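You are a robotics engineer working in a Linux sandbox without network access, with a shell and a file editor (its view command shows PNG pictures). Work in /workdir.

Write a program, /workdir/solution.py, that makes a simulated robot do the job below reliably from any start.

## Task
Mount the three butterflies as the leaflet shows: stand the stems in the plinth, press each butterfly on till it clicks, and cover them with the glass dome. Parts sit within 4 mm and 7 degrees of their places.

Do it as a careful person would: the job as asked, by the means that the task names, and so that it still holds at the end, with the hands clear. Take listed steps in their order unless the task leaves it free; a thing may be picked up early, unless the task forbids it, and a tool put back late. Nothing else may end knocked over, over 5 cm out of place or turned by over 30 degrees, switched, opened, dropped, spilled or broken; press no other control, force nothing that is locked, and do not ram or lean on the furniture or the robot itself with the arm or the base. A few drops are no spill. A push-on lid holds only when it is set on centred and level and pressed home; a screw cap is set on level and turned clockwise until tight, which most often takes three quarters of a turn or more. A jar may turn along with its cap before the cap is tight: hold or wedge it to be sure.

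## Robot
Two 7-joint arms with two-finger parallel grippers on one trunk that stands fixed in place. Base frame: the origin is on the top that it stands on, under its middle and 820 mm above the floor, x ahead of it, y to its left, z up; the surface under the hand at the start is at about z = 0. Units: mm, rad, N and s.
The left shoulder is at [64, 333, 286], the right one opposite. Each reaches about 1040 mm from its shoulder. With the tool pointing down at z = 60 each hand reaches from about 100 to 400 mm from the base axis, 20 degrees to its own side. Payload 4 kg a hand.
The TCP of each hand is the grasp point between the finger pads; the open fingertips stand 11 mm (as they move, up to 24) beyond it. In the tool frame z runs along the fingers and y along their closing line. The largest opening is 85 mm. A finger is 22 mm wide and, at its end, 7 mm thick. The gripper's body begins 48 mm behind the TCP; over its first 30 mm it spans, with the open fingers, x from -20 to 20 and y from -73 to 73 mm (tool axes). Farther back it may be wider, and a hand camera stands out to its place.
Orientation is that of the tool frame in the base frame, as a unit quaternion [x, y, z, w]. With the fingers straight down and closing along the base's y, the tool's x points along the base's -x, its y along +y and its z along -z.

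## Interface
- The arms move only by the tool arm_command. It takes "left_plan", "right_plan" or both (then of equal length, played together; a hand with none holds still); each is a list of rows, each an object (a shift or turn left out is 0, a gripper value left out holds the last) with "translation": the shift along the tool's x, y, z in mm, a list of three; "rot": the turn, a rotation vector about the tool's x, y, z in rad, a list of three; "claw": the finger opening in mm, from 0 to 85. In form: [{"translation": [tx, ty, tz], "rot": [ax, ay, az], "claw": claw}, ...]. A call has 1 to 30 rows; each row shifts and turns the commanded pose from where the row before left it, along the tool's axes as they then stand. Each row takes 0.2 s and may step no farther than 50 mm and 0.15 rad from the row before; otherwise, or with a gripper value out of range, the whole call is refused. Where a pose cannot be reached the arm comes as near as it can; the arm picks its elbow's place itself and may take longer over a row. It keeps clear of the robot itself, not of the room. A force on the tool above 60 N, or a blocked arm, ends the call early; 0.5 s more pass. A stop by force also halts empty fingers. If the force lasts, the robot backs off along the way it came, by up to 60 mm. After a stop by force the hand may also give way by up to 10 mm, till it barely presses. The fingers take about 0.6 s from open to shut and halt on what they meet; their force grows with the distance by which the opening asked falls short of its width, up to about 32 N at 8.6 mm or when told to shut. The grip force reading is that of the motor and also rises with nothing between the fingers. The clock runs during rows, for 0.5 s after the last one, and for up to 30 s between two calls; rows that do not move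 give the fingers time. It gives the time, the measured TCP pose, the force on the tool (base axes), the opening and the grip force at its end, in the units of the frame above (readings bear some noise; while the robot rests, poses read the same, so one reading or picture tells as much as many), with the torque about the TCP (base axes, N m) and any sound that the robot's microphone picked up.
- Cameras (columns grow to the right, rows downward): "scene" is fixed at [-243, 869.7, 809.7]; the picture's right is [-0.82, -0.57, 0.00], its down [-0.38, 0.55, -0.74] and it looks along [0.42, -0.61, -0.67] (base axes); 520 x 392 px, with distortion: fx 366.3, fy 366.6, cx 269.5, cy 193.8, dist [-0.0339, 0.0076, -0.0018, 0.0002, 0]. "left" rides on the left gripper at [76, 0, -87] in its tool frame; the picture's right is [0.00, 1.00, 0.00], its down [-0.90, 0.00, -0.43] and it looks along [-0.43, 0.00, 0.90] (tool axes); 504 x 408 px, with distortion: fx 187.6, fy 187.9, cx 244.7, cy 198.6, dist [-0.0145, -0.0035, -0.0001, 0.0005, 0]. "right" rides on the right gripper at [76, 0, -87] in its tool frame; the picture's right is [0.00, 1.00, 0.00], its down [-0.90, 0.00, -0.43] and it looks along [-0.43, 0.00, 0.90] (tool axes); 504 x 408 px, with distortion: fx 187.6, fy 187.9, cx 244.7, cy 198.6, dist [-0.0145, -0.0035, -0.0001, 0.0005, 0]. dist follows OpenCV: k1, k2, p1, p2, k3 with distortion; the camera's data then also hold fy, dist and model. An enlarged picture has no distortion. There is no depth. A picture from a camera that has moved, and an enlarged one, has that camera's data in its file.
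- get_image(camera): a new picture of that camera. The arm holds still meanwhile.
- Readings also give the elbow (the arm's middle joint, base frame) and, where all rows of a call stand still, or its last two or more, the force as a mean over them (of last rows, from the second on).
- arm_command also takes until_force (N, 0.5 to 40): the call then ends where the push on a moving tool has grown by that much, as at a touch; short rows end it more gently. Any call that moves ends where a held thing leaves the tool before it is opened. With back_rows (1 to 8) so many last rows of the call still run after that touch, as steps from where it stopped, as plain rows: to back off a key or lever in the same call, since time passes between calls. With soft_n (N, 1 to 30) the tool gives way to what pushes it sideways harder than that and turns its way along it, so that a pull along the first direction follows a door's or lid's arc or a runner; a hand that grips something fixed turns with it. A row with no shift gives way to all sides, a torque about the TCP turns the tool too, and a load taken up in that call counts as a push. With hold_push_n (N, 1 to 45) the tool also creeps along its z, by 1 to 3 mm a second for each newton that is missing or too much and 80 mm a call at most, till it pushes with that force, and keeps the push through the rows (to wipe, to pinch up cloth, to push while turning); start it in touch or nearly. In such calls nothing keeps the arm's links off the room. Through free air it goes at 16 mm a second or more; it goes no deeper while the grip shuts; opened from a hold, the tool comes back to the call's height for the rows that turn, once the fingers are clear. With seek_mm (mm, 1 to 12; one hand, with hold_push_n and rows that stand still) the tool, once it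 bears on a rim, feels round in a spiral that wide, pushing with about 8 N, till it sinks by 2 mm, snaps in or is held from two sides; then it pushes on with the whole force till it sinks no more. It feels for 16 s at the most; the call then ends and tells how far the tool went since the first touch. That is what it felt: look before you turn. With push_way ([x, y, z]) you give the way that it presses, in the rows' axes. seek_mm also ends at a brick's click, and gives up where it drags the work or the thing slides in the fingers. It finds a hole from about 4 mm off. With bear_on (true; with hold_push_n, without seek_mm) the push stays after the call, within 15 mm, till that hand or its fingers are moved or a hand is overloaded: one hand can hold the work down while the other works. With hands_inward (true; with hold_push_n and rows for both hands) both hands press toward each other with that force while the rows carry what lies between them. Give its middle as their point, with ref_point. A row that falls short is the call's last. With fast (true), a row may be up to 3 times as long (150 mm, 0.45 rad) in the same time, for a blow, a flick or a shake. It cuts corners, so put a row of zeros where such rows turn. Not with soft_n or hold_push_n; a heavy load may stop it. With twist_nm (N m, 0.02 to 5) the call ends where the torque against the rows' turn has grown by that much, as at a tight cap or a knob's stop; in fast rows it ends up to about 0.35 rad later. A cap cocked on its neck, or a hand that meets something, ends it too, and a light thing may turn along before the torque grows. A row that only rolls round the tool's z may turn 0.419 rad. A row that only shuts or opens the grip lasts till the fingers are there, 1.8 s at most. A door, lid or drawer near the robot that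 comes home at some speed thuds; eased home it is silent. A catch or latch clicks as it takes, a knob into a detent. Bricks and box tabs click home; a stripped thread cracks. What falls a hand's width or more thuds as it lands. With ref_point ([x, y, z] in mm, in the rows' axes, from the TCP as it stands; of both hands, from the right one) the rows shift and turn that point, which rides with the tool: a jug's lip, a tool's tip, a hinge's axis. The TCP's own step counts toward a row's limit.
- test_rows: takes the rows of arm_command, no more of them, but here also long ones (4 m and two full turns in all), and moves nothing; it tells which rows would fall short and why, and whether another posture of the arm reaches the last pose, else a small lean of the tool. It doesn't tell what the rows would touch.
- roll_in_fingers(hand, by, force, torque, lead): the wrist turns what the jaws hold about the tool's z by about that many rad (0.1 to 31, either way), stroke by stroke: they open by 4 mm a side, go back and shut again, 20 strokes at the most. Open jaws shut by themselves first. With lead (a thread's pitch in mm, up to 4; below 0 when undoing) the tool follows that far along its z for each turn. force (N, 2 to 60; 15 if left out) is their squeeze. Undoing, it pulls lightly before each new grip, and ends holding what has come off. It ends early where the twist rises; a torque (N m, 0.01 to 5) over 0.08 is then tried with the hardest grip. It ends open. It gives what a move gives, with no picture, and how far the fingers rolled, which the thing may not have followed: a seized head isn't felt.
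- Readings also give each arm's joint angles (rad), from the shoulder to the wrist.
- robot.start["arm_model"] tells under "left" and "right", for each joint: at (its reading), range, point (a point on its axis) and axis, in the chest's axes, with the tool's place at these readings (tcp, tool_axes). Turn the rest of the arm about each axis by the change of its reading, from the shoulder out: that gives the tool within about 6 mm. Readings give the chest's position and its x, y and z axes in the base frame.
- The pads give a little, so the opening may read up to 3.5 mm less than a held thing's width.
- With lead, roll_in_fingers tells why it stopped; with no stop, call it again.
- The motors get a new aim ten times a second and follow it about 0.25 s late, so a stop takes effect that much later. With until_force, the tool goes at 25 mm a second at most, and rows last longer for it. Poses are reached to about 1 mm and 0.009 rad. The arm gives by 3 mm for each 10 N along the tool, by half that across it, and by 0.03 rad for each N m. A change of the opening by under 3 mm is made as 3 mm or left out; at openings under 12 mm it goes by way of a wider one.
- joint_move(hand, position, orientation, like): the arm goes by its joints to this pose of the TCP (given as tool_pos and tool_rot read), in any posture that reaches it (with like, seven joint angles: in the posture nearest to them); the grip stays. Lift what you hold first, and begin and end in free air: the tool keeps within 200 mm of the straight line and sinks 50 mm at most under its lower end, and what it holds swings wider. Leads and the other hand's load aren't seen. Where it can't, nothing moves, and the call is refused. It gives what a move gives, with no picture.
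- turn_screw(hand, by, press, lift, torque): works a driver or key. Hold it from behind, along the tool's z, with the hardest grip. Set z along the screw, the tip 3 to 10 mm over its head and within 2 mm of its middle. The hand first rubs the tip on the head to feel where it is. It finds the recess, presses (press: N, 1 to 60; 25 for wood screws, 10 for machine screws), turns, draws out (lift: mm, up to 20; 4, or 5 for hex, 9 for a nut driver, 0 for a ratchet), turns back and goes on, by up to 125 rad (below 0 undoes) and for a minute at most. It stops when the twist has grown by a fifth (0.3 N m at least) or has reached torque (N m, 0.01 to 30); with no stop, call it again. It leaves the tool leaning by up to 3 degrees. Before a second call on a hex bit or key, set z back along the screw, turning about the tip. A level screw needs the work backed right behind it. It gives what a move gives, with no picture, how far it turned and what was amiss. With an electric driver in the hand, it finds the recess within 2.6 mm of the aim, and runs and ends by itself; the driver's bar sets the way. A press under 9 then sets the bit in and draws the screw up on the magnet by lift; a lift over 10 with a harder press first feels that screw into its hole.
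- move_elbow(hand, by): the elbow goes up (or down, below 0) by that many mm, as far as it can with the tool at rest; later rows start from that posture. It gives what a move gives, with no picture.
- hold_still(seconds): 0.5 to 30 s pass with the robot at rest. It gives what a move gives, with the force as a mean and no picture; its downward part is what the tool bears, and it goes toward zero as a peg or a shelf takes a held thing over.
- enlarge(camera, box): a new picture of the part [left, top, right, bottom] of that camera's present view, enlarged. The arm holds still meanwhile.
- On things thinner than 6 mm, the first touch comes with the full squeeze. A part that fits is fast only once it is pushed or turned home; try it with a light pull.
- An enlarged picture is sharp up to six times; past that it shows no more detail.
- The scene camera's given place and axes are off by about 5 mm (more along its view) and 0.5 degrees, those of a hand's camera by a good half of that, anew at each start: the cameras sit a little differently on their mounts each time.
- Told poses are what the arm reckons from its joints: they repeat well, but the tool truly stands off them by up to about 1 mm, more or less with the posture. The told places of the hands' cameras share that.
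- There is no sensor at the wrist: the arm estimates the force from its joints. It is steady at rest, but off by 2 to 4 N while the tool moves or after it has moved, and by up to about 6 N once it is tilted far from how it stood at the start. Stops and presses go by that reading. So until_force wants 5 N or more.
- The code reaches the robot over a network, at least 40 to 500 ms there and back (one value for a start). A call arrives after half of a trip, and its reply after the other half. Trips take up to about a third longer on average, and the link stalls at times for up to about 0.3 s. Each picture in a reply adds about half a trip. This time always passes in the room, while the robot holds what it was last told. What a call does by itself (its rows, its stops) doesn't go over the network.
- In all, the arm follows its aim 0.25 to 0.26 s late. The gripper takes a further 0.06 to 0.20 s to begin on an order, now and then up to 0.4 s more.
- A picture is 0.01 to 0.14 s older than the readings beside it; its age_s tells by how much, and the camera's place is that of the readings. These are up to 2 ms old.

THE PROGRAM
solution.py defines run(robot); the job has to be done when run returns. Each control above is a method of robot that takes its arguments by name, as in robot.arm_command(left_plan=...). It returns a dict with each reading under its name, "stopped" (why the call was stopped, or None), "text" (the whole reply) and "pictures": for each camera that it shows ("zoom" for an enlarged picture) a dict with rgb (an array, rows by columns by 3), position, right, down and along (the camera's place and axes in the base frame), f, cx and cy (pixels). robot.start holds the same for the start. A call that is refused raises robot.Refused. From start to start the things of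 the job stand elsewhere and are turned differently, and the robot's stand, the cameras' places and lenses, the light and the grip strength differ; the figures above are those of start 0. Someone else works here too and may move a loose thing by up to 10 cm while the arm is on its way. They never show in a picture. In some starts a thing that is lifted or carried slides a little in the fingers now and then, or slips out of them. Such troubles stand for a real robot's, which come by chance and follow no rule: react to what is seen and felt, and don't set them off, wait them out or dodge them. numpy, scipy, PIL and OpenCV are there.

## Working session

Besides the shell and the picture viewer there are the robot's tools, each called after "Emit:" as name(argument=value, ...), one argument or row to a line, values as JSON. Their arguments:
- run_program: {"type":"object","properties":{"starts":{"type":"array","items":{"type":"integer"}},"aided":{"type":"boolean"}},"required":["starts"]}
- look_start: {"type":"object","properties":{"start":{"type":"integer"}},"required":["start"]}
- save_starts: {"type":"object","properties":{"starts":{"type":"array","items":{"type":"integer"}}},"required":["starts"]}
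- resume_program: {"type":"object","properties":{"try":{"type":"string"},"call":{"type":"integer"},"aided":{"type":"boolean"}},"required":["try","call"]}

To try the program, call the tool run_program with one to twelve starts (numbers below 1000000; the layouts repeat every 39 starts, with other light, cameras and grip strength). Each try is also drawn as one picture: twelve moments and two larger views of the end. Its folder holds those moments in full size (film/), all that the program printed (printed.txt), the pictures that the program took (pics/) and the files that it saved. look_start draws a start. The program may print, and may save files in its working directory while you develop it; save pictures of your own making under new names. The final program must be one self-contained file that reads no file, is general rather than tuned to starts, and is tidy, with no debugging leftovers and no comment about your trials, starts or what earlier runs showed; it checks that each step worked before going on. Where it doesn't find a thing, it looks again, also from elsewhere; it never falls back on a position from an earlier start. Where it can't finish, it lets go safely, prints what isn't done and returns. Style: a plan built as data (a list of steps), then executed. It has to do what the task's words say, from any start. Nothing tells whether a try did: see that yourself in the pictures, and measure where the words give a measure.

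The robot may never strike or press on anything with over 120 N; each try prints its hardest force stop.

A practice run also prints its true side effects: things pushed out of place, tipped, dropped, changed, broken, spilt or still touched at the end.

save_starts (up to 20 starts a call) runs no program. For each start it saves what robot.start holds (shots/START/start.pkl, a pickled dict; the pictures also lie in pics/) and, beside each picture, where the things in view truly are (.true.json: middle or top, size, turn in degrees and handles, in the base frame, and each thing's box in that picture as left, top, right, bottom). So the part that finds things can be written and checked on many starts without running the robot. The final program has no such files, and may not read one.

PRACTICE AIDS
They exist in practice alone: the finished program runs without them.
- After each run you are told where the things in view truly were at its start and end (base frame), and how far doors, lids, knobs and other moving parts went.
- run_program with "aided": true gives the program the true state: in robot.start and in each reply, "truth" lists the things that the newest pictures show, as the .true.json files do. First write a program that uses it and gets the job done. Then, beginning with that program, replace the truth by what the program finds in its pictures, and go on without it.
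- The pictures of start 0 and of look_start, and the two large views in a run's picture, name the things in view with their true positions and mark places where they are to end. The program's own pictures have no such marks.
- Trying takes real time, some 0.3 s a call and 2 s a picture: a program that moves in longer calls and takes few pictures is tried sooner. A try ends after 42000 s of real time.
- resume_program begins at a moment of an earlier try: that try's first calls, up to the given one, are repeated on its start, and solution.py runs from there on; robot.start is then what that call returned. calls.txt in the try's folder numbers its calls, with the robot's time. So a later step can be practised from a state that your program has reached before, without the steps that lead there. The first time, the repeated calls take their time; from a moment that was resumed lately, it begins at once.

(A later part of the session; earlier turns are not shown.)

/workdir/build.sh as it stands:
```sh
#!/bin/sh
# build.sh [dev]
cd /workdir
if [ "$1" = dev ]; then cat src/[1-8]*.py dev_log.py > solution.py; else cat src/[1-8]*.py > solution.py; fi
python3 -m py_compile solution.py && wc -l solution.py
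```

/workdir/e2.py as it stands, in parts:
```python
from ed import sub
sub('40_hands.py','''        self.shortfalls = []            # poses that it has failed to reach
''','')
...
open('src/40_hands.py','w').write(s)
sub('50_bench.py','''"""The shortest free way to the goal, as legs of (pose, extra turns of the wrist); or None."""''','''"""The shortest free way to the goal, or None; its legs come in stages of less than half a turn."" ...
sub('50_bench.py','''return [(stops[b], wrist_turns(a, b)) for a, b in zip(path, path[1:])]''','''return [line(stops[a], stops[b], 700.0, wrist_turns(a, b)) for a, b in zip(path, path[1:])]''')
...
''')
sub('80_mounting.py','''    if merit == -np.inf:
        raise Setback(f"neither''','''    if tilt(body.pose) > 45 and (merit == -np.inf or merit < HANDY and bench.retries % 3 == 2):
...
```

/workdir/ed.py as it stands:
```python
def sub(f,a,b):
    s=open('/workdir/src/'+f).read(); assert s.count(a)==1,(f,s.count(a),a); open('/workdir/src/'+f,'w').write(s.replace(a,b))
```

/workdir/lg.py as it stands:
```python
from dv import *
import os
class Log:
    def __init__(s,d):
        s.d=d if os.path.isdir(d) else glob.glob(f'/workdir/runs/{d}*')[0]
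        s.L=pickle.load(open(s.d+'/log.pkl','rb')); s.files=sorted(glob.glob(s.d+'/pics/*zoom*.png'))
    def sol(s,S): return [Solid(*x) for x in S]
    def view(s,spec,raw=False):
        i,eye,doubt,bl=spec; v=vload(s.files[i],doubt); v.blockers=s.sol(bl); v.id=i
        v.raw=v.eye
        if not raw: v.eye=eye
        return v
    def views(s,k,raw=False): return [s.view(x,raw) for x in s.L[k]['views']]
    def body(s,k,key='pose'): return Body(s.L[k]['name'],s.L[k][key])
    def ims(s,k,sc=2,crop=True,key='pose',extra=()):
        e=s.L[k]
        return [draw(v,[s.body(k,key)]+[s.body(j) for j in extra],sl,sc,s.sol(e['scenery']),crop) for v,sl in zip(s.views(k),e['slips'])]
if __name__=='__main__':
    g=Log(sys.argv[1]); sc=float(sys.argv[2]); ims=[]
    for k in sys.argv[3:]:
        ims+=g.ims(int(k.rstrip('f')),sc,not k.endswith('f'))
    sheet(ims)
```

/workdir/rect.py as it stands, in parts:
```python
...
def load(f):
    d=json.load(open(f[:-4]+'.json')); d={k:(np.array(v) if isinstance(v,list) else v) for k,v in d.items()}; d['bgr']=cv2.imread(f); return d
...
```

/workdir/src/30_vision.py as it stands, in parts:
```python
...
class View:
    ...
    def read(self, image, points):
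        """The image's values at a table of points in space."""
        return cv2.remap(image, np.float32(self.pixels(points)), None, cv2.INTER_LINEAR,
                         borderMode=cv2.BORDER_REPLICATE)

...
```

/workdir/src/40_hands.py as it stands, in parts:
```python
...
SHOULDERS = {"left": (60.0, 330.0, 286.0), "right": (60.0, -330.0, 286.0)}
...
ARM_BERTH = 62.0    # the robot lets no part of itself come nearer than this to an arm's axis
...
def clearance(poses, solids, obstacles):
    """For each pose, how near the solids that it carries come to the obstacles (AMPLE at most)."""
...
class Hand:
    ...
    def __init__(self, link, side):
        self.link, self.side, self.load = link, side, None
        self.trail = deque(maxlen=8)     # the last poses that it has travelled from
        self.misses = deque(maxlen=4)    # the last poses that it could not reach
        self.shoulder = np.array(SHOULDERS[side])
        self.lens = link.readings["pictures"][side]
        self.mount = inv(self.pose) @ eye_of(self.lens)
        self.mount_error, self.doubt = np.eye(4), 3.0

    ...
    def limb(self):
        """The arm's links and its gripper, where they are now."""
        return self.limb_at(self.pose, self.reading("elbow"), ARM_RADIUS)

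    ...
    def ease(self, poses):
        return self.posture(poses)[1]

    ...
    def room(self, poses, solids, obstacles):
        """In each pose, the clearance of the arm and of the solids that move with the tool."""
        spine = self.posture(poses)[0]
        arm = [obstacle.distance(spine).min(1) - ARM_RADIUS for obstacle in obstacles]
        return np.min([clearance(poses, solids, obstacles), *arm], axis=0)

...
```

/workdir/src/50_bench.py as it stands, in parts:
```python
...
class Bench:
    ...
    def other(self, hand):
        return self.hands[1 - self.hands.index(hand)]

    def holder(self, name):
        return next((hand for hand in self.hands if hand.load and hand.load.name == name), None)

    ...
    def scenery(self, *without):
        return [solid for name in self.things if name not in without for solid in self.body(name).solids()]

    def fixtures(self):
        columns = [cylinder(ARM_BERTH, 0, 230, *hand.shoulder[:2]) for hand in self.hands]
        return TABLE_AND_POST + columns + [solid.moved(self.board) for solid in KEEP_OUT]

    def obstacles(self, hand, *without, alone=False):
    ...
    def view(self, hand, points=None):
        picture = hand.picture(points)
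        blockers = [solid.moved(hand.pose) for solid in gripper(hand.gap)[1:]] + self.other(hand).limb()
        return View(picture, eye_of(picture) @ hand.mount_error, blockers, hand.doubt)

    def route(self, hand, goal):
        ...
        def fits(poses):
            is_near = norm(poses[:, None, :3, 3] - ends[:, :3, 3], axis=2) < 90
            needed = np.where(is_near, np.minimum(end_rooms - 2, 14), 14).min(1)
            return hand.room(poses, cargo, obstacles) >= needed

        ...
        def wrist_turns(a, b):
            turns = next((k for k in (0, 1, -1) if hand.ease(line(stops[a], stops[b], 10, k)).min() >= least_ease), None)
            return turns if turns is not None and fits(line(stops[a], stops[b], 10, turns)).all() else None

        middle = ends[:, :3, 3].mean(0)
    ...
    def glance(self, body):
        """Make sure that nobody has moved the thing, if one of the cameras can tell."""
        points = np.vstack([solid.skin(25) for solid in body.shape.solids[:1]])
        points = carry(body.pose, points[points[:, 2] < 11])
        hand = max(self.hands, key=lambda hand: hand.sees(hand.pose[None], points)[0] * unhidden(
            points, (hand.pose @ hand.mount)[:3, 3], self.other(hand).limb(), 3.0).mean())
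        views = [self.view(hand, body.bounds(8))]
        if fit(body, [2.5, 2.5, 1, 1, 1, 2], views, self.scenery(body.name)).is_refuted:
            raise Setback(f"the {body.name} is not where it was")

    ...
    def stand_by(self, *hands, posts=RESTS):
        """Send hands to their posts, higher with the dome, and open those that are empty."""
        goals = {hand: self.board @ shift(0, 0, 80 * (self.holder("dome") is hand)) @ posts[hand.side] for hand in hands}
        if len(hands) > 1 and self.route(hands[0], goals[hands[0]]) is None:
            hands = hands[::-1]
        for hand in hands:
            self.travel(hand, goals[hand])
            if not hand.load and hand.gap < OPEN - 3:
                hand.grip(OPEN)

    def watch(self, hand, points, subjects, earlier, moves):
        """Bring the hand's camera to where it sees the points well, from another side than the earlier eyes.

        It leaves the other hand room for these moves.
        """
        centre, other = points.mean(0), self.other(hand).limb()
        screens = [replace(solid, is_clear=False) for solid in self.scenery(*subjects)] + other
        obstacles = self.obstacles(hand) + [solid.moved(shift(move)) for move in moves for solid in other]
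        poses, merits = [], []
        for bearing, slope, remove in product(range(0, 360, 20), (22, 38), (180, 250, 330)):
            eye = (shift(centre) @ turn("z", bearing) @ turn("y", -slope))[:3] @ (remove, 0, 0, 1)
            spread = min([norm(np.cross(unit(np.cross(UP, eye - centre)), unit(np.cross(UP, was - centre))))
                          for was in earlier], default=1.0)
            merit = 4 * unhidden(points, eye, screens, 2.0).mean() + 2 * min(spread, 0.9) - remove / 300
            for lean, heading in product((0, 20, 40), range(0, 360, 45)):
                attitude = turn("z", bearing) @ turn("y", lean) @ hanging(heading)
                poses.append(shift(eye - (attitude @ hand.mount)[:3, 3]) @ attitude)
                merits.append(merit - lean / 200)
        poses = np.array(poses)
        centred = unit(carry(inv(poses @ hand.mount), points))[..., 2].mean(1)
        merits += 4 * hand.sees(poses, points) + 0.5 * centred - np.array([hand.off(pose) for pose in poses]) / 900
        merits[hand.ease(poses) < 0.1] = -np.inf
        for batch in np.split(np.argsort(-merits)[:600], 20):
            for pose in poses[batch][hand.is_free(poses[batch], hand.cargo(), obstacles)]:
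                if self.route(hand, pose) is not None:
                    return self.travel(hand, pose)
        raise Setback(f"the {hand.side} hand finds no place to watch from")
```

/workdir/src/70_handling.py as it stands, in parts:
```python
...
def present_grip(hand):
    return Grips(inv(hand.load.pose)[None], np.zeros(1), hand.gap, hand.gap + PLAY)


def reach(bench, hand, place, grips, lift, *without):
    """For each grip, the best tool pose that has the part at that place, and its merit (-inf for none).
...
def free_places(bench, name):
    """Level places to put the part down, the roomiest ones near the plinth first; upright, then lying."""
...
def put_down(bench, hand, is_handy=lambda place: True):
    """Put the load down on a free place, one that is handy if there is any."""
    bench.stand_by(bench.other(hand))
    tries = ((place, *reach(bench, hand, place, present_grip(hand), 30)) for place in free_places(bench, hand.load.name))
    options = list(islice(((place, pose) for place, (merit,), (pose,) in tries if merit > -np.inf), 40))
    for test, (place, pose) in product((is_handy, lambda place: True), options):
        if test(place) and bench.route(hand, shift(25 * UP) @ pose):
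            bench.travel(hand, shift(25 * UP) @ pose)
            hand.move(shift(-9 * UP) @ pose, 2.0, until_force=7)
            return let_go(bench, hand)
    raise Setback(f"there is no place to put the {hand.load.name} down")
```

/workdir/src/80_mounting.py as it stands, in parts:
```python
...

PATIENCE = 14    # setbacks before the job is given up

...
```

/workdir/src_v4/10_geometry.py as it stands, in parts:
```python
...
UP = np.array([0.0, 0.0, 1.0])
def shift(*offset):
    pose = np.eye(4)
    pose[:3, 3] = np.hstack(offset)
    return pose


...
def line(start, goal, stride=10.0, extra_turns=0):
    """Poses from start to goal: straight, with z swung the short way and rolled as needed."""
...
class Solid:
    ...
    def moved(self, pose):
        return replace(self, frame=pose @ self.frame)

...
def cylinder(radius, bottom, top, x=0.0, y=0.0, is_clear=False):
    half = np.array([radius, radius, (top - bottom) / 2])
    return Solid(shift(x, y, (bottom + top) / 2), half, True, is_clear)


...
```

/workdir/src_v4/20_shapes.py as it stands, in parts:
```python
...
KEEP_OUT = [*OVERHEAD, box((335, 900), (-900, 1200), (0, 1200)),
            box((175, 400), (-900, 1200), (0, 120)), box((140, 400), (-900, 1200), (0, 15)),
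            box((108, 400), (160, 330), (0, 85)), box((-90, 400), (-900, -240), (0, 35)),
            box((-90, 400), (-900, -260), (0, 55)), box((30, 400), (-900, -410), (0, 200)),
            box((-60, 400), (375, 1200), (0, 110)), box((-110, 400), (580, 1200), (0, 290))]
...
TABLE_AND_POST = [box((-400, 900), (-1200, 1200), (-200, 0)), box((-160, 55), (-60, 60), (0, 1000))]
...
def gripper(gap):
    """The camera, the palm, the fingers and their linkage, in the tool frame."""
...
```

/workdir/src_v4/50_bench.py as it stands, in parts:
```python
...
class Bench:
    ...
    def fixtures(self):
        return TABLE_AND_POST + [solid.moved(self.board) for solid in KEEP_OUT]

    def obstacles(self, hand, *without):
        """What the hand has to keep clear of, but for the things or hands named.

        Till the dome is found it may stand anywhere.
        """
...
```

View /workdir/m.png

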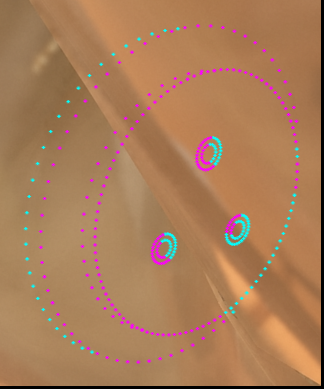

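```bash
cd /workdir; sed -n 405,420p runs/030_start74/printed.txt | cut -c1-200; sed -n 400,410p runs/030_start74/calls.txt | cut -c1-250; cat runs/030_start74/pics/40[5-6]_zoom.json | head -c 1500
```

```text
  #382 l rows 1  [329.0, 41.3, 272.9] F[2.6, 3.9, -2.1] gap 4.7 el 19  
  #383 r rows 1  [330.0, -0.5, 260.1] F[-1.8, 1.0, -2.7] gap 22.2 el 27  
  #384 r rows 5  [347.8, -31.3, 295.5] F[-2.4, 1.3, -3.5] gap 22.2 el 22  
  #385 r rows 7  [339.9, -87.4, 309.2] F[-1.9, -0.3, -1.8] gap 22.2 el 18  
  #386 r rows 7  [333.7, -143.6, 326.0] F[-1.4, 1.8, -2.0] gap 22.2 el 12  
  #387 r rows 7  [325.5, -200.5, 339.8] F[-0.9, -0.2, -2.5] gap 22.2 el 2  
  #388 r rows 6  [301.5, -405.5, 335.7] F[-0.9, -0.4, -1.7] gap 22.2 el 17  
  #389 r rows 6  [276.3, -609.6, 331.2] F[-1.0, -0.4, -1.1] gap 22.2 el 18  
  #390 r rows 1  [276.5, -609.1, 331.1] F[-1.1, -0.4, -1.1] gap 84.6 el 18  
F248 glance plinth [ 274.6 -305.6    7.9] tilt 0.2 yaw 0.1 q 0.76 sh [0.76] seen [0.65] pics [125] moved 0.9
F249 glance dome [ 275.1 -109.6    9.6] tilt 0.6 yaw -0.0 q 0.65 sh [0.65] seen [1.] pics [126] moved 1.9 err [1.  2.8 1.1] tilt 0
  #393 l rows 11  [307.7, -69.0, 249.4] F[0.7, 5.1, -1.3] gap 4.7 el 8  
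  #394 l rows 11  [286.4, -178.2, 225.0] F[0.5, 5.0, 1.2] gap 4.7 el 11  
  #395 l rows 10  [265.3, -287.8, 202.8] F[-0.6, 4.2, 1.5] gap 4.7 el 2  
  #396 l rows 3  [265.6, -288.0, 143.8] F[0.2, 1.3, 2.0] gap 4.7 el 7  
  #397 l rows 1  [266.4, -288.3, 142.2] F[-0.6, 1.6, 1.0] gap 4.7 el 7  
400 679.7 s arm_command
401 680.6 s move_elbow
402 683.0 s arm_command
403 684.6 s move_elbow
404 687.7 s arm_command
405 687.8 s enlarge
406 693.2 s enlarge
407 694.6 s arm_command
408 697.1 s arm_command
409 699.4 s arm_command
410 701.8 s arm_command
{"position": [400.8, -449.3, 399.6], "right": [0.0062, -1.0, 0.0013], "down": [-0.9021, -0.0051, 0.4315], "along": [-0.4315, -0.0039, -0.9021], "f": 1102.0, "cx": 661.8, "cy": 367.5, "age_s": 0.083}
```

```bash
cd /workdir; ls runs/030_start74/pics | grep -E '^(39|40)' ; python3 - <<'E'
from lg import *
g=Log('030_start74')
e=g.L[250]
print(e['views'][0][0], g.files[e['views'][0][0]]); print(np.round(e['views'][0][1],2))
print(open(g.files[e['views'][0][0]].replace('.png','.json')).read())
E
```

```text
390_zoom.json
390_zoom.png
391_zoom.json
391_zoom.png
392_zoom.json
392_zoom.png
393_zoom.json
393_zoom.png
394_zoom.json
394_zoom.png
395_zoom.json
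395_zoom.png
396_zoom.json
396_zoom.png
397_zoom.json
397_zoom.png
399_zoom.json
399_zoom.png
405_zoom.json
405_zoom.png
409_zoom.json
409_zoom.png
128 /workdir/runs/030_start74/pics/451_zoom.png
[[   0.87    0.2     0.45   21.87]
 [   0.36   -0.88   -0.3  -378.02]
 [   0.34    0.42   -0.84  297.53]
 [   0.      0.      0.      1.  ]]
{"position": [21.4, -378.2, 300.2], "right": [0.8701, 0.3582, 0.3387], "down": [0.2001, -0.8845, 0.4213], "along": [0.4505, -0.2988, -0.8413], "f": 797.3, "cx": -112.4, "cy": 539.5, "age_s": 0.086}
```

```bash
cd /workdir; cp -r src src_v5; python3 - <<'E'
from ed import sub
sub('40_hands.py','''        self.shoulder = np.array(SHOULDERS[side])
''','''        self.shoulder = np.array(SHOULDERS[side])
        self.column = cylinder(ARM_BERTH, 0, 400, *self.shoulder[:2])    # the arm's own foot and shoulder
''')
sub('40_hands.py','''np.min([clearance(poses, solids, obstacles), *arm], axis=0)''','''np.min([clearance(poses, solids, [self.column, *obstacles]), *arm], axis=0)''')
sub('50_bench.py','''        columns = [cylinder(ARM_BERTH, 0, 230, *hand.shoulder[:2]) for hand in self.hands]
        return TABLE_AND_POST + columns + [solid.moved(self.board) for solid in KEEP_OUT]
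''','''        return TABLE_AND_POST + [solid.moved(self.board) for solid in KEEP_OUT]

    def screens(self, hand):
        """What of the robot may stand in the view of the hand's camera, but for that hand."""
        return [hand.column, *self.other(hand).limb()]
''')
sub('50_bench.py','''gripper(hand.gap)[1:]] + self.other(hand).limb()''','''gripper(hand.gap)[1:]] + self.screens(hand)''')
sub('50_bench.py','''(hand.pose @ hand.mount)[:3, 3], self.other(hand).limb(), 3.0)''','''(hand.pose @ hand.mount)[:3, 3], self.screens(hand), 3.0)''')
sub('50_bench.py','''for solid in self.scenery(*subjects)] + other
''','''for solid in self.scenery(*subjects)] + self.screens(hand)
''')
sub('80_mounting.py','PATIENCE = 14','PATIENCE = 20')
E
./build.sh; cat t12.py; cat mock.py | head -80; nproc; awk 'length>120{print FILENAME": "FNR": "length}' src/*.py
```

```text
1758 solution.py
from mock import *
_r=Bench.route
def route(s,hand,goal):
    L=_r(s,hand,goal)
    if L is None and sys._getframe(1).f_code.co_name=='travel':
        print('NO ROUTE',hand.side,sys._getframe(2).f_code.co_name,sys._getframe(3).f_code.co_name); o=s.other(hand)
        print(hand.pose[:3].T.ravel(),'\n',goal[:3].T.ravel(),'\n other',o.pose[:3].T.ravel())
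        ob=s.obstacles(hand); ends=np.array([hand.pose,goal]); print(hand.room(ends,hand.cargo(),ob),hand.ease(ends))
    return L
Bench.route=route
for k in sys.argv[1:]: trial(int(k))
"""kinematic mock: planning only"""
import sys,json,pickle,glob,time,traceback
G={}
exec(compile(''.join(open(f).read() for f in sorted(glob.glob('/workdir/src/[1-8]*.py'))),'/workdir/solution.py','exec'),G)
globals().update({k:v for k,v in G.items() if not k.startswith('__')})
np.set_printoptions(precision=1,suppress=True,linewidth=200)
def truth(s,rng):
    T={}
    for c in ['scene','left','right']:
        for t in json.load(open(f'/workdir/shots/{s}/pics/000_{c}.true.json'))['things']: T[t['name']]=t
    out={}
    for n in SHAPES:
        t=[t for k,t in T.items() if all(w in k for w in n.split()) and 'foot_top_z' in t and n not in('board','plinth')]
        if not t: continue
        t=t[0]; c=np.array(t['centre'],float); L=SHAPES[n].length
        if t['tilt']>45: out[n]=Body(n,shift(c)@turn('z',t['yaw']+90+180)@turn('y',t['tilt'])@shift(0,0,-L/2))
        else: out[n]=Body(n,shift(c[0],c[1],t['foot_top_z'][0])@turn('z',t['yaw']+90))
        if t['tilt']>45:
            z=out[n].at(6)[2]; 
    p=out['long stem'].at(0)
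    by=round((p[1]-47)/50)*50; bx=[x for x in (275,325) if min(abs(p[0]-x-h[0]) for h in RACK_HOLES)<2][0]
    out['board']=Body('board',shift(bx,by,0)); out['plinth']=Body('plinth',shift(bx,by-56,8))
    return out
class Robot:
    class Refused(Exception): pass
    def __init__(s,k):
        s.start=pickle.load(open(f'/workdir/shots/{k}/start.pkl','rb')); s.r=dict(s.start); s.rows=0; s.calls=0; s.worst=(99,); s.ease=9
    def arm_command(s,until_force=None,**k):
        s.calls+=1
        for h in s.bench.hands:
            P=h.pose; Ps=[P]
            for row in k.get(h.side+'_plan',[]):
                s.rows+=1
                t=np.array(row.get('translation',[0,0,0.])); r=np.array(row.get('rot',[0,0,0.]))
                assert norm(t)<=50 and norm(r)<=.15
                P=P@shift(t)@spin(r); Ps.append(P)
                if 'claw' in row: s.r[h.side+'_finger_gap']=row['claw'] or (h.gap-PLAY if min(abs(h.gap-w) for w in (16,14.8,34))<.01 else h.gap-6.5)
            s.r[h.side+'_tool_pos']=P[:3,3]; s.r[h.side+'_tool_rot']=Rotation.from_matrix(P[:3,:3]).as_quat()
            if len(Ps)>1: s.r[h.side+'_elbow']=h.posture(P[None])[0][0,0]; s.ease=min(s.ease,h.ease(np.array(Ps)).min())
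        return dict(s.r,stopped=None)
def trial(k,T=None,verbose=False):
    rng=np.random.default_rng(k); T=T or truth(k%1000,rng); R=Robot(k%1000%40); notes=[]
    def survey(bench):
        R.bench=bench
        for n,b in T.items(): bench.things.setdefault(n,b)
        bench.stand_by(*bench.hands,posts=LOOKOUTS[(bench.doubts-1)%3]); bench.doubts=0
    G['survey']=survey
    class V:
        def __init__(s,h): s.eye=h.pose@h.mount
    Bench.view=lambda s,h,p=None:V(h)
    G['fit']=lambda body,spread,views,*a:Fit(body,np.ones(len(views)),np.ones(len(views)),np.zeros((len(views),6)))
    def slide(bench,hand,step): hand.move(tool_for(hand,step.seat(bench)),5.); return True
    G['slide_home']=slide
    G['press']=lambda hand,c:True
    def wrap(n,f):
        def g(*a,**kw):
            if n=='take': notes.append(f"{a[1].side[0]}:{a[2].name.split()[0]}({tilt(a[3]@turn('x',180)):.0f}{'w' if a[4].width>40 else ''})")
            elif n=='put_down':
                notes.append(n); name=a[1].load.name; f(*a,**kw); a[0].things[name]=a[0].things[name].moved(shift(0,0,6)); return
            else: notes.append(n)
            return f(*a,**kw)
        G[n]=g
    for n in ('take','hand_over','put_down'): wrap(n,globals()[n])
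    G['print']=lambda *a:notes.append('['+' '.join(map(str,a))+']')
    G['PATIENCE']=2
    t=time.process_time()
    try: G['run'](R)
    except Exception: traceback.print_exc()
    print(k,T['board'].at(0)[:2],' '.join(notes).replace('[The butterflies are mounted and covered.]','OK'),f'calls {R.calls} rows {R.rows} ease {R.ease:.2f} cpu {time.process_time()-t:.0f}',flush=True)
if __name__=='__main__':
    for k in sys.argv[1:]: trial(int(k))
2
src/50_bench.py: 89: 121
src/50_bench.py: 141: 121
src/70_handling.py: 213: 121
```

```bash
cd /workdir; python3 - <<'E'
from ed import sub
sub('50_bench.py','''            turns = next((k for k in (0, 1, -1) if hand.ease(line(stops[a], stops[b], 10, k)).min() >= least_ease), None)
            return turns if turns is not None and fits(line(stops[a], stops[b], 10, turns)).all() else None
''','''            for turns in (0, 1, -1):
                poses = line(stops[a], stops[b], 10, turns)
                if hand.ease(poses).min() >= least_ease:
                    return turns if fits(poses).all() else None
            return None
''')
sub('50_bench.py','''        goals = {hand: self.board @ shift(0, 0, 80 * (self.holder("dome") is hand)) @ posts[hand.side] for hand in hands}
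''','''        goals = {hand: shift(80 * (self.holder("dome") is hand) * UP) @ self.board @ posts[hand.side] for hand in hands}
''')
sub('70_handling.py','''    tries = ((place, *reach(bench, hand, place, present_grip(hand), 30)) for place in free_places(bench, hand.load.name))
''','''    places = free_places(bench, hand.load.name)
    tries = ((place, *reach(bench, hand, place, present_grip(hand), 30)) for place in places)
''')
E
./build.sh; awk 'length>120{print FILENAME": "FNR": "length}' src/*.py
export OMP_NUM_THREADS=1 OPENBLAS_NUM_THREADS=1
(python3 t12.py $(seq 0 2 38) > o1.txt 2>&1 &) ; timeout 570 python3 t12.py $(seq 1 2 37) > o2.txt 2>&1; cat o1.txt o2.txt | cut -c1-260
```

```text
1762 solution.py
0 [ 275. -250.] r:long(10) l:medium(0) l:short(10) r:yellow(30) r:dome(0) put_down l:orange(4) hand_over r:orange(44) l:blue(20) r:dome(0) OK calls 219 rows 1331 ease -0.06 cpu 39
2 [ 275. -250.] r:long(10) l:medium(0) l:short(0) r:yellow(30) l:orange(20) r:blue(26w) hand_over l:blue(65) r:dome(0) OK calls 205 rows 1228 ease 0.02 cpu 31
4 [ 275. -250.] r:long(10) l:medium(0) l:short(0) r:yellow(30) l:orange(20) l:blue(20) r:dome(0) OK calls 187 rows 1132 ease -0.07 cpu 25
6 [ 275. -250.] r:long(10) l:medium(0) l:short(0) l:yellow(4w) hand_over r:yellow(48) put_down l:yellow(0) l:orange(20) l:blue(4) hand_over r:blue(48) r:dome(0) OK calls 221 rows 1339 ease 0.02 cpu 41
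8 [ 325. -200.] l:long(0) l:medium(0) l:short(0) r:yellow(20) l:orange(20) l:blue(10w) hand_over r:blue(58) r:dome(0) OK calls 195 rows 1158 ease 0.10 cpu 52
10 [ 325. -200.] r:long(10) l:medium(0) l:short(0) r:yellow(20) l:orange(20) l:blue(8) hand_over r:blue(35) r:dome(0) OK calls 219 rows 1345 ease 0.03 cpu 98
12 [ 325. -250.] r:long(10) l:medium(10) l:short(0) r:yellow(20) r:orange(20) l:blue(20) r:dome(0) OK calls 194 rows 1174 ease -0.01 cpu 43
14 [ 275. -250.] r:long(10) l:medium(0) l:short(10) r:yellow(30) l:orange(20) l:blue(7w) hand_over r:blue(36) r:dome(0) OK calls 192 rows 1145 ease -0.01 cpu 34
16 [ 275. -250.] r:long(10) l:medium(0) l:short(0) l:yellow(7) hand_over r:yellow(64) l:orange(20) r:blue(24w) hand_over put_down l:blue(10) hand_over r:blue(48) r:dome(0) OK calls 227 rows 1337 ease -0.00 cpu 50
18 [ 275. -250.] r:long(10) l:medium(0) l:short(10) r:yellow(30) l:orange(20) l:blue(20) r:dome(0) OK calls 185 rows 1102 ease -0.01 cpu 25
20 [ 275. -250.] r:long(10) l:medium(0) r:short(20) r:yellow(30) l:orange(20) l:blue(20) r:dome(0) OK calls 179 rows 1020 ease 0.07 cpu 26
22 [ 275. -250.] r:long(10) l:medium(0) l:short(0) r:yellow(30) l:orange(20) l:blue(17w) hand_over r:blue(39) r:dome(0) OK calls 201 rows 1216 ease 0.01 cpu 40
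1 [ 275. -250.] r:long(10) l:medium(0) l:short(0) r:yellow(30) l:orange(20) l:blue(8) hand_over r:blue(48) r:dome(0) OK calls 193 rows 1136 ease -0.03 cpu 33
3 [ 275. -250.] r:long(10) l:medium(0) l:short(0) r:yellow(30) l:orange(20) l:blue(20) r:dome(0) OK calls 187 rows 1095 ease 0.04 cpu 26
5 [ 275. -250.] r:long(10) l:medium(0) l:short(0) r:yellow(30) l:orange(20) r:blue(25w) hand_over l:blue(48) r:dome(0) OK calls 210 rows 1284 ease 0.01 cpu 30
7 [ 325. -250.] r:long(10) l:medium(10) r:short(20) r:yellow(20) r:orange(20) r:blue(20w) hand_over l:blue(58) r:dome(0) OK calls 220 rows 1347 ease 0.09 cpu 53
9 [ 325. -250.] r:long(10) l:medium(10) l:short(10) r:yellow(20) r:orange(20) r:blue(10) hand_over l:blue(52) r:dome(0) OK calls 216 rows 1353 ease 0.01 cpu 66
11 [ 275. -250.] r:long(10) l:medium(10) l:short(0) r:yellow(30) l:orange(20) r:dome(0) put_down l:blue(2) hand_over r:blue(50) r:dome(0) OK calls 221 rows 1303 ease 0.01 cpu 36
13 [ 325. -200.] l:long(0) l:medium(10) l:short(10) r:yellow(20) l:orange(20) l:blue(10) r:dome(0) OK calls 194 rows 1192 ease 0.01 cpu 60
15 [ 275. -250.] r:long(10) l:medium(0) l:short(0) r:yellow(30) l:orange(12w) hand_over r:orange(70) put_down l:orange(0) l:blue(20) r:dome(0) OK calls 214 rows 1297 ease 0.02 cpu 38
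17 [ 275. -250.] r:long(10) l:medium(0) l:short(10) r:yellow(30) l:orange(15w) hand_over r:orange(66) l:blue(20) r:dome(0) OK calls 211 rows 1282 ease -0.09 cpu 39
19 [ 275. -250.] r:long(10) l:medium(0) l:short(0) r:yellow(30) l:orange(20) l:blue(20) r:dome(0) OK calls 195 rows 1171 ease -0.08 cpu 26
21 [ 275. -250.] r:long(10) l:medium(0) l:short(0) r:yellow(30) l:orange(20) l:blue(20) r:dome(0) OK calls 185 rows 1096 ease 0.08 cpu 26
23 [ 325. -200.] l:long(0) l:medium(0) l:short(0) r:yellow(20) l:orange(20) l:blue(10) r:dome(0) OK calls 180 rows 1071 ease -0.03 cpu 46
25 [ 275. -250.] r:long(10) l:medium(0) l:short(0) r:yellow(30) l:orange(20) l:blue(0) hand_over r:blue(55) r:dome(0) OK calls 202 rows 1191 ease 0.02 cpu 31
27 [ 275. -250.] r:long(10) l:medium(0) l:short(0) r:yellow(30) l:orange(20) l:blue(20) r:dome(0) OK calls 190 rows 1122 ease 0.08 cpu 26
29 [ 275. -250.] r:long(10) l:medium(0) l:short(0) r:yellow(30) l:orange(20) l:blue(20) r:dome(0) OK calls 196 rows 1178 ease 0.04 cpu 26
```

```bash
cd /workdir; export OMP_NUM_THREADS=1 OPENBLAS_NUM_THREADS=1; timeout 560 python3 t12.py 31 33 35 37 > o2.txt 2>&1; while pgrep -f t12.py >/dev/null; do sleep 5; done; (tail -n +13 o1.txt; cat o2.txt) | cut -c1-260; python3 -m pyflakes solution.py 2>&1 | head
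```

```text
24 [ 325. -200.] r:long(10) l:medium(10) l:short(0) r:yellow(20) l:orange(20) l:blue(10) r:dome(0) OK calls 204 rows 1222 ease 0.08 cpu 75
26 [ 275. -250.] r:long(10) l:medium(0) l:short(0) r:yellow(30) l:orange(20) l:blue(20) r:dome(0) OK calls 188 rows 1138 ease 0.04 cpu 25
28 [ 275. -250.] r:long(10) l:medium(0) l:short(0) r:yellow(30) l:orange(20) l:blue(20) r:dome(0) OK calls 182 rows 1092 ease 0.08 cpu 25
30 [ 275. -250.] r:long(10) l:medium(0) l:short(10) r:yellow(30) l:orange(20) l:blue(20) r:dome(0) OK calls 184 rows 1094 ease -0.01 cpu 26
32 [ 275. -250.] r:long(10) l:medium(0) l:short(0) l:yellow(14) hand_over put_down l:yellow(9) hand_over r:yellow(43) l:orange(20) l:blue(20) r:dome(0) OK calls 227 rows 1388 ease 0.02 cpu 47
34 [ 275. -250.] r:long(10) l:medium(0) l:short(0) r:yellow(30) l:orange(20) l:blue(0) hand_over r:blue(55) r:dome(0) OK calls 189 rows 1114 ease 0.04 cpu 30
36 [ 275. -300.] r:long(10) l:medium(10) r:short(30) r:yellow(20) r:orange(20) r:blue(20) r:dome(10) OK calls 183 rows 1122 ease 0.04 cpu 29
38 [ 275. -250.] r:long(10) l:medium(0) l:short(0) r:yellow(30) l:orange(20) l:blue(20) r:dome(0) OK calls 191 rows 1155 ease -0.03 cpu 26
31 [ 275. -250.] r:long(10) l:medium(0) l:short(0) r:yellow(30) l:orange(8) hand_over put_down l:orange(10) hand_over r:orange(60) l:blue(20) r:dome(0) OK calls 217 rows 1320 ease 0.08 cpu 41
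33 [ 275. -250.] r:long(10) l:medium(0) l:short(0) r:yellow(30) l:orange(20) l:blue(20) r:dome(0) OK calls 187 rows 1097 ease 0.04 cpu 26
35 [ 275. -250.] r:long(10) l:medium(0) r:short(20) l:yellow(30) hand_over put_down l:yellow(5) hand_over r:yellow(30) l:orange(20) l:blue(9) hand_over r:blue(48) r:dome(0) OK calls 233 rows 1380 ease -0.03 cpu 62
37 [ 275. -250.] r:long(10) l:medium(0) r:short(20) r:yellow(30) l:orange(20) l:blue(8) hand_over r:blue(52) r:dome(0) OK calls 190 rows 1080 ease 0.03 cpu 37
python3.13: No module named pyflakes
```

```bash
cd /workdir; ./build.sh; python3 - <<'E'
import ast,re,collections
src=open('solution.py').read()
t=ast.parse(src)
uses=collections.Counter()
defs=set()
for n in ast.walk(t):
    if isinstance(n,ast.Name):
        if isinstance(n.ctx,ast.Load): uses[n.id]+=1
        else: defs.add(n.id)
    elif isinstance(n,ast.Attribute):
        if isinstance(n.ctx,ast.Load): uses[n.attr]+=1
        else: defs.add(n.attr)
    elif isinstance(n,(ast.FunctionDef,ast.ClassDef)): defs.add(n.name)
    elif isinstance(n,ast.alias): defs.add(n.asname or n.name)
print('unused:',sorted(d for d in defs if not uses[d]))
for f in ast.walk(t):
    if isinstance(f,ast.FunctionDef):
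        loads={n.id for n in ast.walk(f) if isinstance(n,ast.Name) and isinstance(n.ctx,ast.Load)}
        st={n.id for n in ast.walk(f) if isinstance(n,ast.Name) and isinstance(n.ctx,ast.Store)}|{a.arg for a in f.args.args}
        u=st-loads-{'_','self'}
        if u: print(f.name,u)
print([m for m in re.findall(r'truth|open\(|pickle|dev_|debug|TODO|start \d|trial',src)])
E
grep -n "print(" solution.py; cp solution.py sol_clean_a.py
```

```text
1762 solution.py
unused: ['_', '__init__', '__post_init__', 'field', 'run']
[]
1752:            print("Setback:", setback)
1762:    print("Not mounted: " + ", ".join(undone) if undone else "The butterflies are mounted and covered.")
```

Emit:
run_program(
  starts=[117,120,123,125,127,133,138,141,148,152,153,154],
  aided=false,
)

```text
start 117: the program ran to its end; ended at 840 s after 454 calls; force stops 0; side effects: none; picture: runs/031_start117/film.png
truly, at the start (base frame, mm): long brass stem middle [315.0, -203.0, 65.0], turned -90.0 degrees; medium brass stem middle [239.0, -203.0, 50.0], turned -90.0 degrees; short brass stem middle [290.0, -56.0, 31.0], turned -31.0 degrees; glass dome middle [196.0, -99.0, 98.0], turned -83.0 degrees; blue enamel butterfly middle [213.0, -421.0, 38.0], turned -90.0 degrees; orange enamel butterfly middle [184.0, -198.0, 12.0], turned -92.0 degrees; yellow enamel butterfly middle [255.0, -421.0, 38.0], turned -90.0 degrees; wax warmer plug middle [618.0, 50.0, 260.0], turned -90.0 degrees; nail lamp plug middle [618.0, -150.0, 260.0], turned -90.0 degrees; battery charger plug middle [618.0, -505.0, 260.0], turned -90.0 degrees; curling wand plug middle [618.0, -440.0, 260.0], turned -90.0 degrees; make-up lamp switch middle [618.0, -240.0, 375.0], turned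 to 50.0 degrees (shut 0.0, open 50.0); toothbrush charger plug middle [618.0, -350.0, 260.0], turned -90.0 degrees; oil diffuser plug middle [618.0, -640.0, 260.0], turned -90.0 degrees; lavender oil bottle pump middle [349.0, -715.0, 157.0], slid to -0.0 (shut 0.0, open 14.0); curling wand cord middle [500.0, -447.0, 49.0]
truly, at the end (base frame, mm): long brass stem middle [296.0, -306.0, 67.0], turned -89.0 degrees; medium brass stem middle [265.0, -287.0, 52.0], turned -89.0 degrees; short brass stem middle [265.0, -325.0, 37.0], turned -166.0 degrees; glass dome middle [276.0, -306.0, 114.0], turned -84.0 degrees; blue enamel butterfly middle [296.0, -307.0, 131.0], turned -89.0 degrees; orange enamel butterfly middle [265.0, -287.0, 101.0], turned -91.0 degrees; yellow enamel butterfly middle [265.0, -325.0, 71.0], turned -91.0 degrees; lavender oil bottle pump middle [349.0, -715.0, 157.0], slid to -0.0 (shut 0.0, open 14.0); hair dryer switch middle [313.0, 263.0, 48.0], turned to -0.0 degrees (shut 0.0, open 50.0); roller heater lid middle [484.0, 215.0, 102.0], turned to -0.0 degrees (shut 0.0, open 95.0); hair dryer middle [295.0, 230.0, 36.0], turned -90.0 degrees; curling wand switch middle [235.0, -530.0, 44.0], turned to -0.0 degrees (shut 0.0, open 50.0); lavender oil bottle middle [355.0, -715.0, 67.0], turned -90.0 degrees; curling wand middle [240.0, -630.0, 18.0], turned -90.0 degrees; roller heater switch middle [415.0, 140.0, 28.0], turned to -0.0 degrees (shut 0.0, open 50.0); oil diffuser lid middle [490.0, -700.0, 108.0], turned to -0.0 degrees (shut 0.0, open 100.0)
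truly, parts that move: make-up lamp switch turns from 0 (shut) to 50 (open) degrees: 50 at the start, 50 to 50 on the way, 50 at the end; lavender oil bottle pump slides from 0 (shut) to 14 (open) mm: -0 at the start, -0 to -0 on the way, -0 at the end; wax heat dial turns from 0 (shut) to 140 (open) degrees: 0 at the start, 0 to 0 on the way, 0 at the end; curling wand switch turns from 0 (shut) to 50 (open) degrees: -0 at the start, -0 to -0 on the way, -0 at the end; oil diffuser lid turns from 0 (shut) to 100 (open) degrees: -0 at the start, -0 to -0 on the way, -0 at the end; nail lamp button slides from 0 (shut) to 3 (open) mm: -0 at the start, -0 to -0 on the way, -0 at the end; roller heater switch turns from 0 (shut) to 50 (open) degrees: -0 at the start, -0 to -0 on the way, -0 at the end; roller heater lid turns from 0 (shut) to 95 (open) degrees: -0 at the start, -0 to -0 on the way, -0 at the end
The butterflies are mounted and covered.

start 120: the program ran to its end; ended at 528 s after 385 calls; force stops 0; side effects: none; picture: runs/031_start120/film.png
truly, at the start (base frame, mm): long brass stem middle [315.0, -203.0, 65.0], turned -90.0 degrees; medium brass stem middle [239.0, -203.0, 50.0], turned -90.0 degrees; short brass stem middle [277.0, -203.0, 35.0], turned -90.0 degrees; glass dome middle [229.0, -84.0, 98.0], turned 13.0 degrees; blue enamel butterfly middle [213.0, -421.0, 38.0], turned -90.0 degrees; orange enamel butterfly middle [297.0, -421.0, 38.0], turned -90.0 degrees; yellow enamel butterfly middle [255.0, -421.0, 38.0], turned -90.0 degrees; wax warmer plug middle [618.0, 50.0, 260.0], turned -90.0 degrees; nail lamp plug middle [618.0, -150.0, 260.0], turned -90.0 degrees; battery charger plug middle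 [618.0, -505.0, 260.0], turned -90.0 degrees; wax warmer cord middle [604.0, 61.0, 83.0]; curling wand plug middle [618.0, -440.0, 260.0], turned -90.0 degrees; nail lamp cord middle [603.0, -141.0, 81.0]; oil diffuser plug middle [618.0, -640.0, 260.0], turned -90.0 degrees; ring box middle [550.0, -371.0, 497.0], turned -88.0 degrees; wax warmer middle [475.0, -10.0, 38.0], turned -90.0 degrees
truly, at the end (base frame, mm): long brass stem middle [296.0, -307.0, 67.0], turned -89.0 degrees; medium brass stem middle [265.0, -287.0, 52.0], turned -90.0 degrees; short brass stem middle [265.0, -324.0, 37.0], turned -15.0 degrees; glass dome middle [274.0, -306.0, 114.0], turned 12.0 degrees; blue enamel butterfly middle [296.0, -307.0, 131.0], turned -90.0 degrees; orange enamel butterfly middle [265.0, -287.0, 101.0], turned 90.0 degrees; yellow enamel butterfly middle [265.0, -324.0, 71.0], turned -90.0 degrees; lavender oil bottle pump middle [349.0, -715.0, 157.0], slid to -0.0 (shut 0.0, open 14.0); hair dryer switch middle [313.0, 263.0, 48.0], turned to -0.0 degrees (shut 0.0, open 50.0); roller heater lid middle [484.0, 215.0, 102.0], turned to -0.0 degrees (shut 0.0, open 95.0); hair dryer middle [295.0, 230.0, 36.0], turned -90.0 degrees; curling wand switch middle [235.0, -530.0, 44.0], turned to -0.0 degrees (shut 0.0, open 50.0); lavender oil bottle middle [355.0, -715.0, 67.0], turned -90.0 degrees; curling wand middle [240.0, -630.0, 18.0], turned -90.0 degrees; roller heater switch middle [415.0, 140.0, 28.0], turned to -0.0 degrees (shut 0.0, open 50.0); oil diffuser lid middle [490.0, -700.0, 108.0], turned to -0.0 degrees (shut 0.0, open 100.0)
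truly, parts that move: lavender oil bottle pump slides from 0 (shut) to 14 (open) mm: -0 at the start, -0 to -0 on the way, -0 at the end; wax heat dial turns from 0 (shut) to 140 (open) degrees: 0 at the start, 0 to 0 on the way, 0 at the end; oil diffuser lid turns from 0 (shut) to 100 (open) degrees: -0 at the start, -0 to -0 on the way, -0 at the end; curling wand switch turns from 0 (shut) to 50 (open) degrees: -0 at the start, -0 to -0 on the way, -0 at the end; nail lamp button slides from 0 (shut) to 3 (open) mm: -0 at the start, -0 to -0 on the way, -0 at the end; roller heater switch turns from 0 (shut) to 50 (open) degrees: -0 at the start, -0 to -0 on the way, -0 at the end; roller heater lid turns from 0 (shut) to 95 (open) degrees: -0 at the start, -0 to -0 on the way, -0 at the end; hair dryer switch turns from 0 (shut) to 50 (open) degrees: -0 at the start, -0 to -0 on the way, -0 at the end
The butterflies are mounted and covered.

start 123: the program ran to its end; ended at 831 s after 530 calls; force stops 0; side effects: none; picture: runs/031_start123/film.png
truly, at the start (base frame, mm): long brass stem middle [315.0, -203.0, 65.0], turned -90.0 degrees; medium brass stem middle [239.0, -203.0, 50.0], turned -90.0 degrees; short brass stem middle [346.0, -54.0, 31.0], turned -60.0 degrees; glass dome middle [217.0, -62.0, 96.0], turned 45.0 degrees; blue enamel butterfly middle [363.0, -174.0, 10.0], turned -82.0 degrees; orange enamel butterfly middle [297.0, -421.0, 38.0], turned -90.0 degrees; yellow enamel butterfly middle [188.0, -334.0, 11.0], turned 96.0 degrees; wax warmer plug middle [618.0, 50.0, 260.0], turned -90.0 degrees; battery charger plug middle [618.0, -505.0, 260.0], turned -90.0 degrees; curling wand plug middle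 [618.0, -440.0, 260.0], turned -90.0 degrees; nail lamp plug middle [618.0, -150.0, 260.0], turned -90.0 degrees; lavender oil bottle pump middle [349.0, -715.0, 157.0], slid to -0.0 (shut 0.0, open 14.0); curling wand cord middle [500.0, -446.0, 49.0]; oil diffuser plug middle [618.0, -640.0, 260.0], turned -90.0 degrees; toothbrush charger plug middle [618.0, -350.0, 260.0], turned -90.0 degrees; oil diffuser lid middle [490.0, -700.0, 108.0], turned to -0.0 degrees (shut 0.0, open 100.0)
truly, at the end (base frame, mm): long brass stem middle [296.0, -306.0, 67.0], turned -90.0 degrees; medium brass stem middle [265.0, -288.0, 52.0], turned -30.0 degrees; short brass stem middle [265.0, -325.0, 37.0], turned 0.0 degrees; glass dome middle [276.0, -306.0, 114.0], turned 45.0 degrees; blue enamel butterfly middle [296.0, -306.0, 131.0], turned -88.0 degrees; orange enamel butterfly middle [265.0, -288.0, 101.0], turned -89.0 degrees; yellow enamel butterfly middle [265.0, -325.0, 71.0], turned -90.0 degrees; lavender oil bottle pump middle [349.0, -715.0, 157.0], slid to -0.0 (shut 0.0, open 14.0); hair dryer switch middle [313.0, 263.0, 48.0], turned to -0.0 degrees (shut 0.0, open 50.0); roller heater lid middle [484.0, 215.0, 102.0], turned to -0.0 degrees (shut 0.0, open 95.0); hair dryer middle [295.0, 230.0, 36.0], turned -90.0 degrees; curling wand switch middle [235.0, -530.0, 44.0], turned to -0.0 degrees (shut 0.0, open 50.0); lavender oil bottle middle [355.0, -715.0, 67.0], turned -90.0 degrees; curling wand middle [240.0, -630.0, 18.0], turned -90.0 degrees; roller heater switch middle [415.0, 140.0, 28.0], turned to -0.0 degrees (shut 0.0, open 50.0); oil diffuser lid middle [490.0, -700.0, 108.0], turned to -0.0 degrees (shut 0.0, open 100.0)
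truly, parts that move: lavender oil bottle pump slides from 0 (shut) to 14 (open) mm: -0 at the start, -0 to -0 on the way, -0 at the end; oil diffuser lid turns from 0 (shut) to 100 (open) degrees: -0 at the start, -0 to -0 on the way, -0 at the end; wax heat dial turns from 0 (shut) to 140 (open) degrees: 0 at the start, 0 to 0 on the way, 0 at the end; curling wand switch turns from 0 (shut) to 50 (open) degrees: -0 at the start, -0 to -0 on the way, -0 at the end; nail lamp button slides from 0 (shut) to 3 (open) mm: -0 at the start, -0 to -0 on the way, -0 at the end; roller heater switch turns from 0 (shut) to 50 (open) degrees: -0 at the start, -0 to -0 on the way, -0 at the end; roller heater lid turns from 0 (shut) to 95 (open) degrees: -0 at the start, -0 to -0 on the way, -0 at the end; hair dryer switch turns from 0 (shut) to 50 (open) degrees: -0 at the start, -0 to -0 on the way, -0 at the end
Setback: stopped in row 6 (left hand): the held thing left the tool; the commanded pose is now the measured one
The butterflies are mounted and covered.

start 125: the program ran to its end; ended at 915 s after 534 calls; force stops 0; side effects: none; picture: runs/031_start125/film.png
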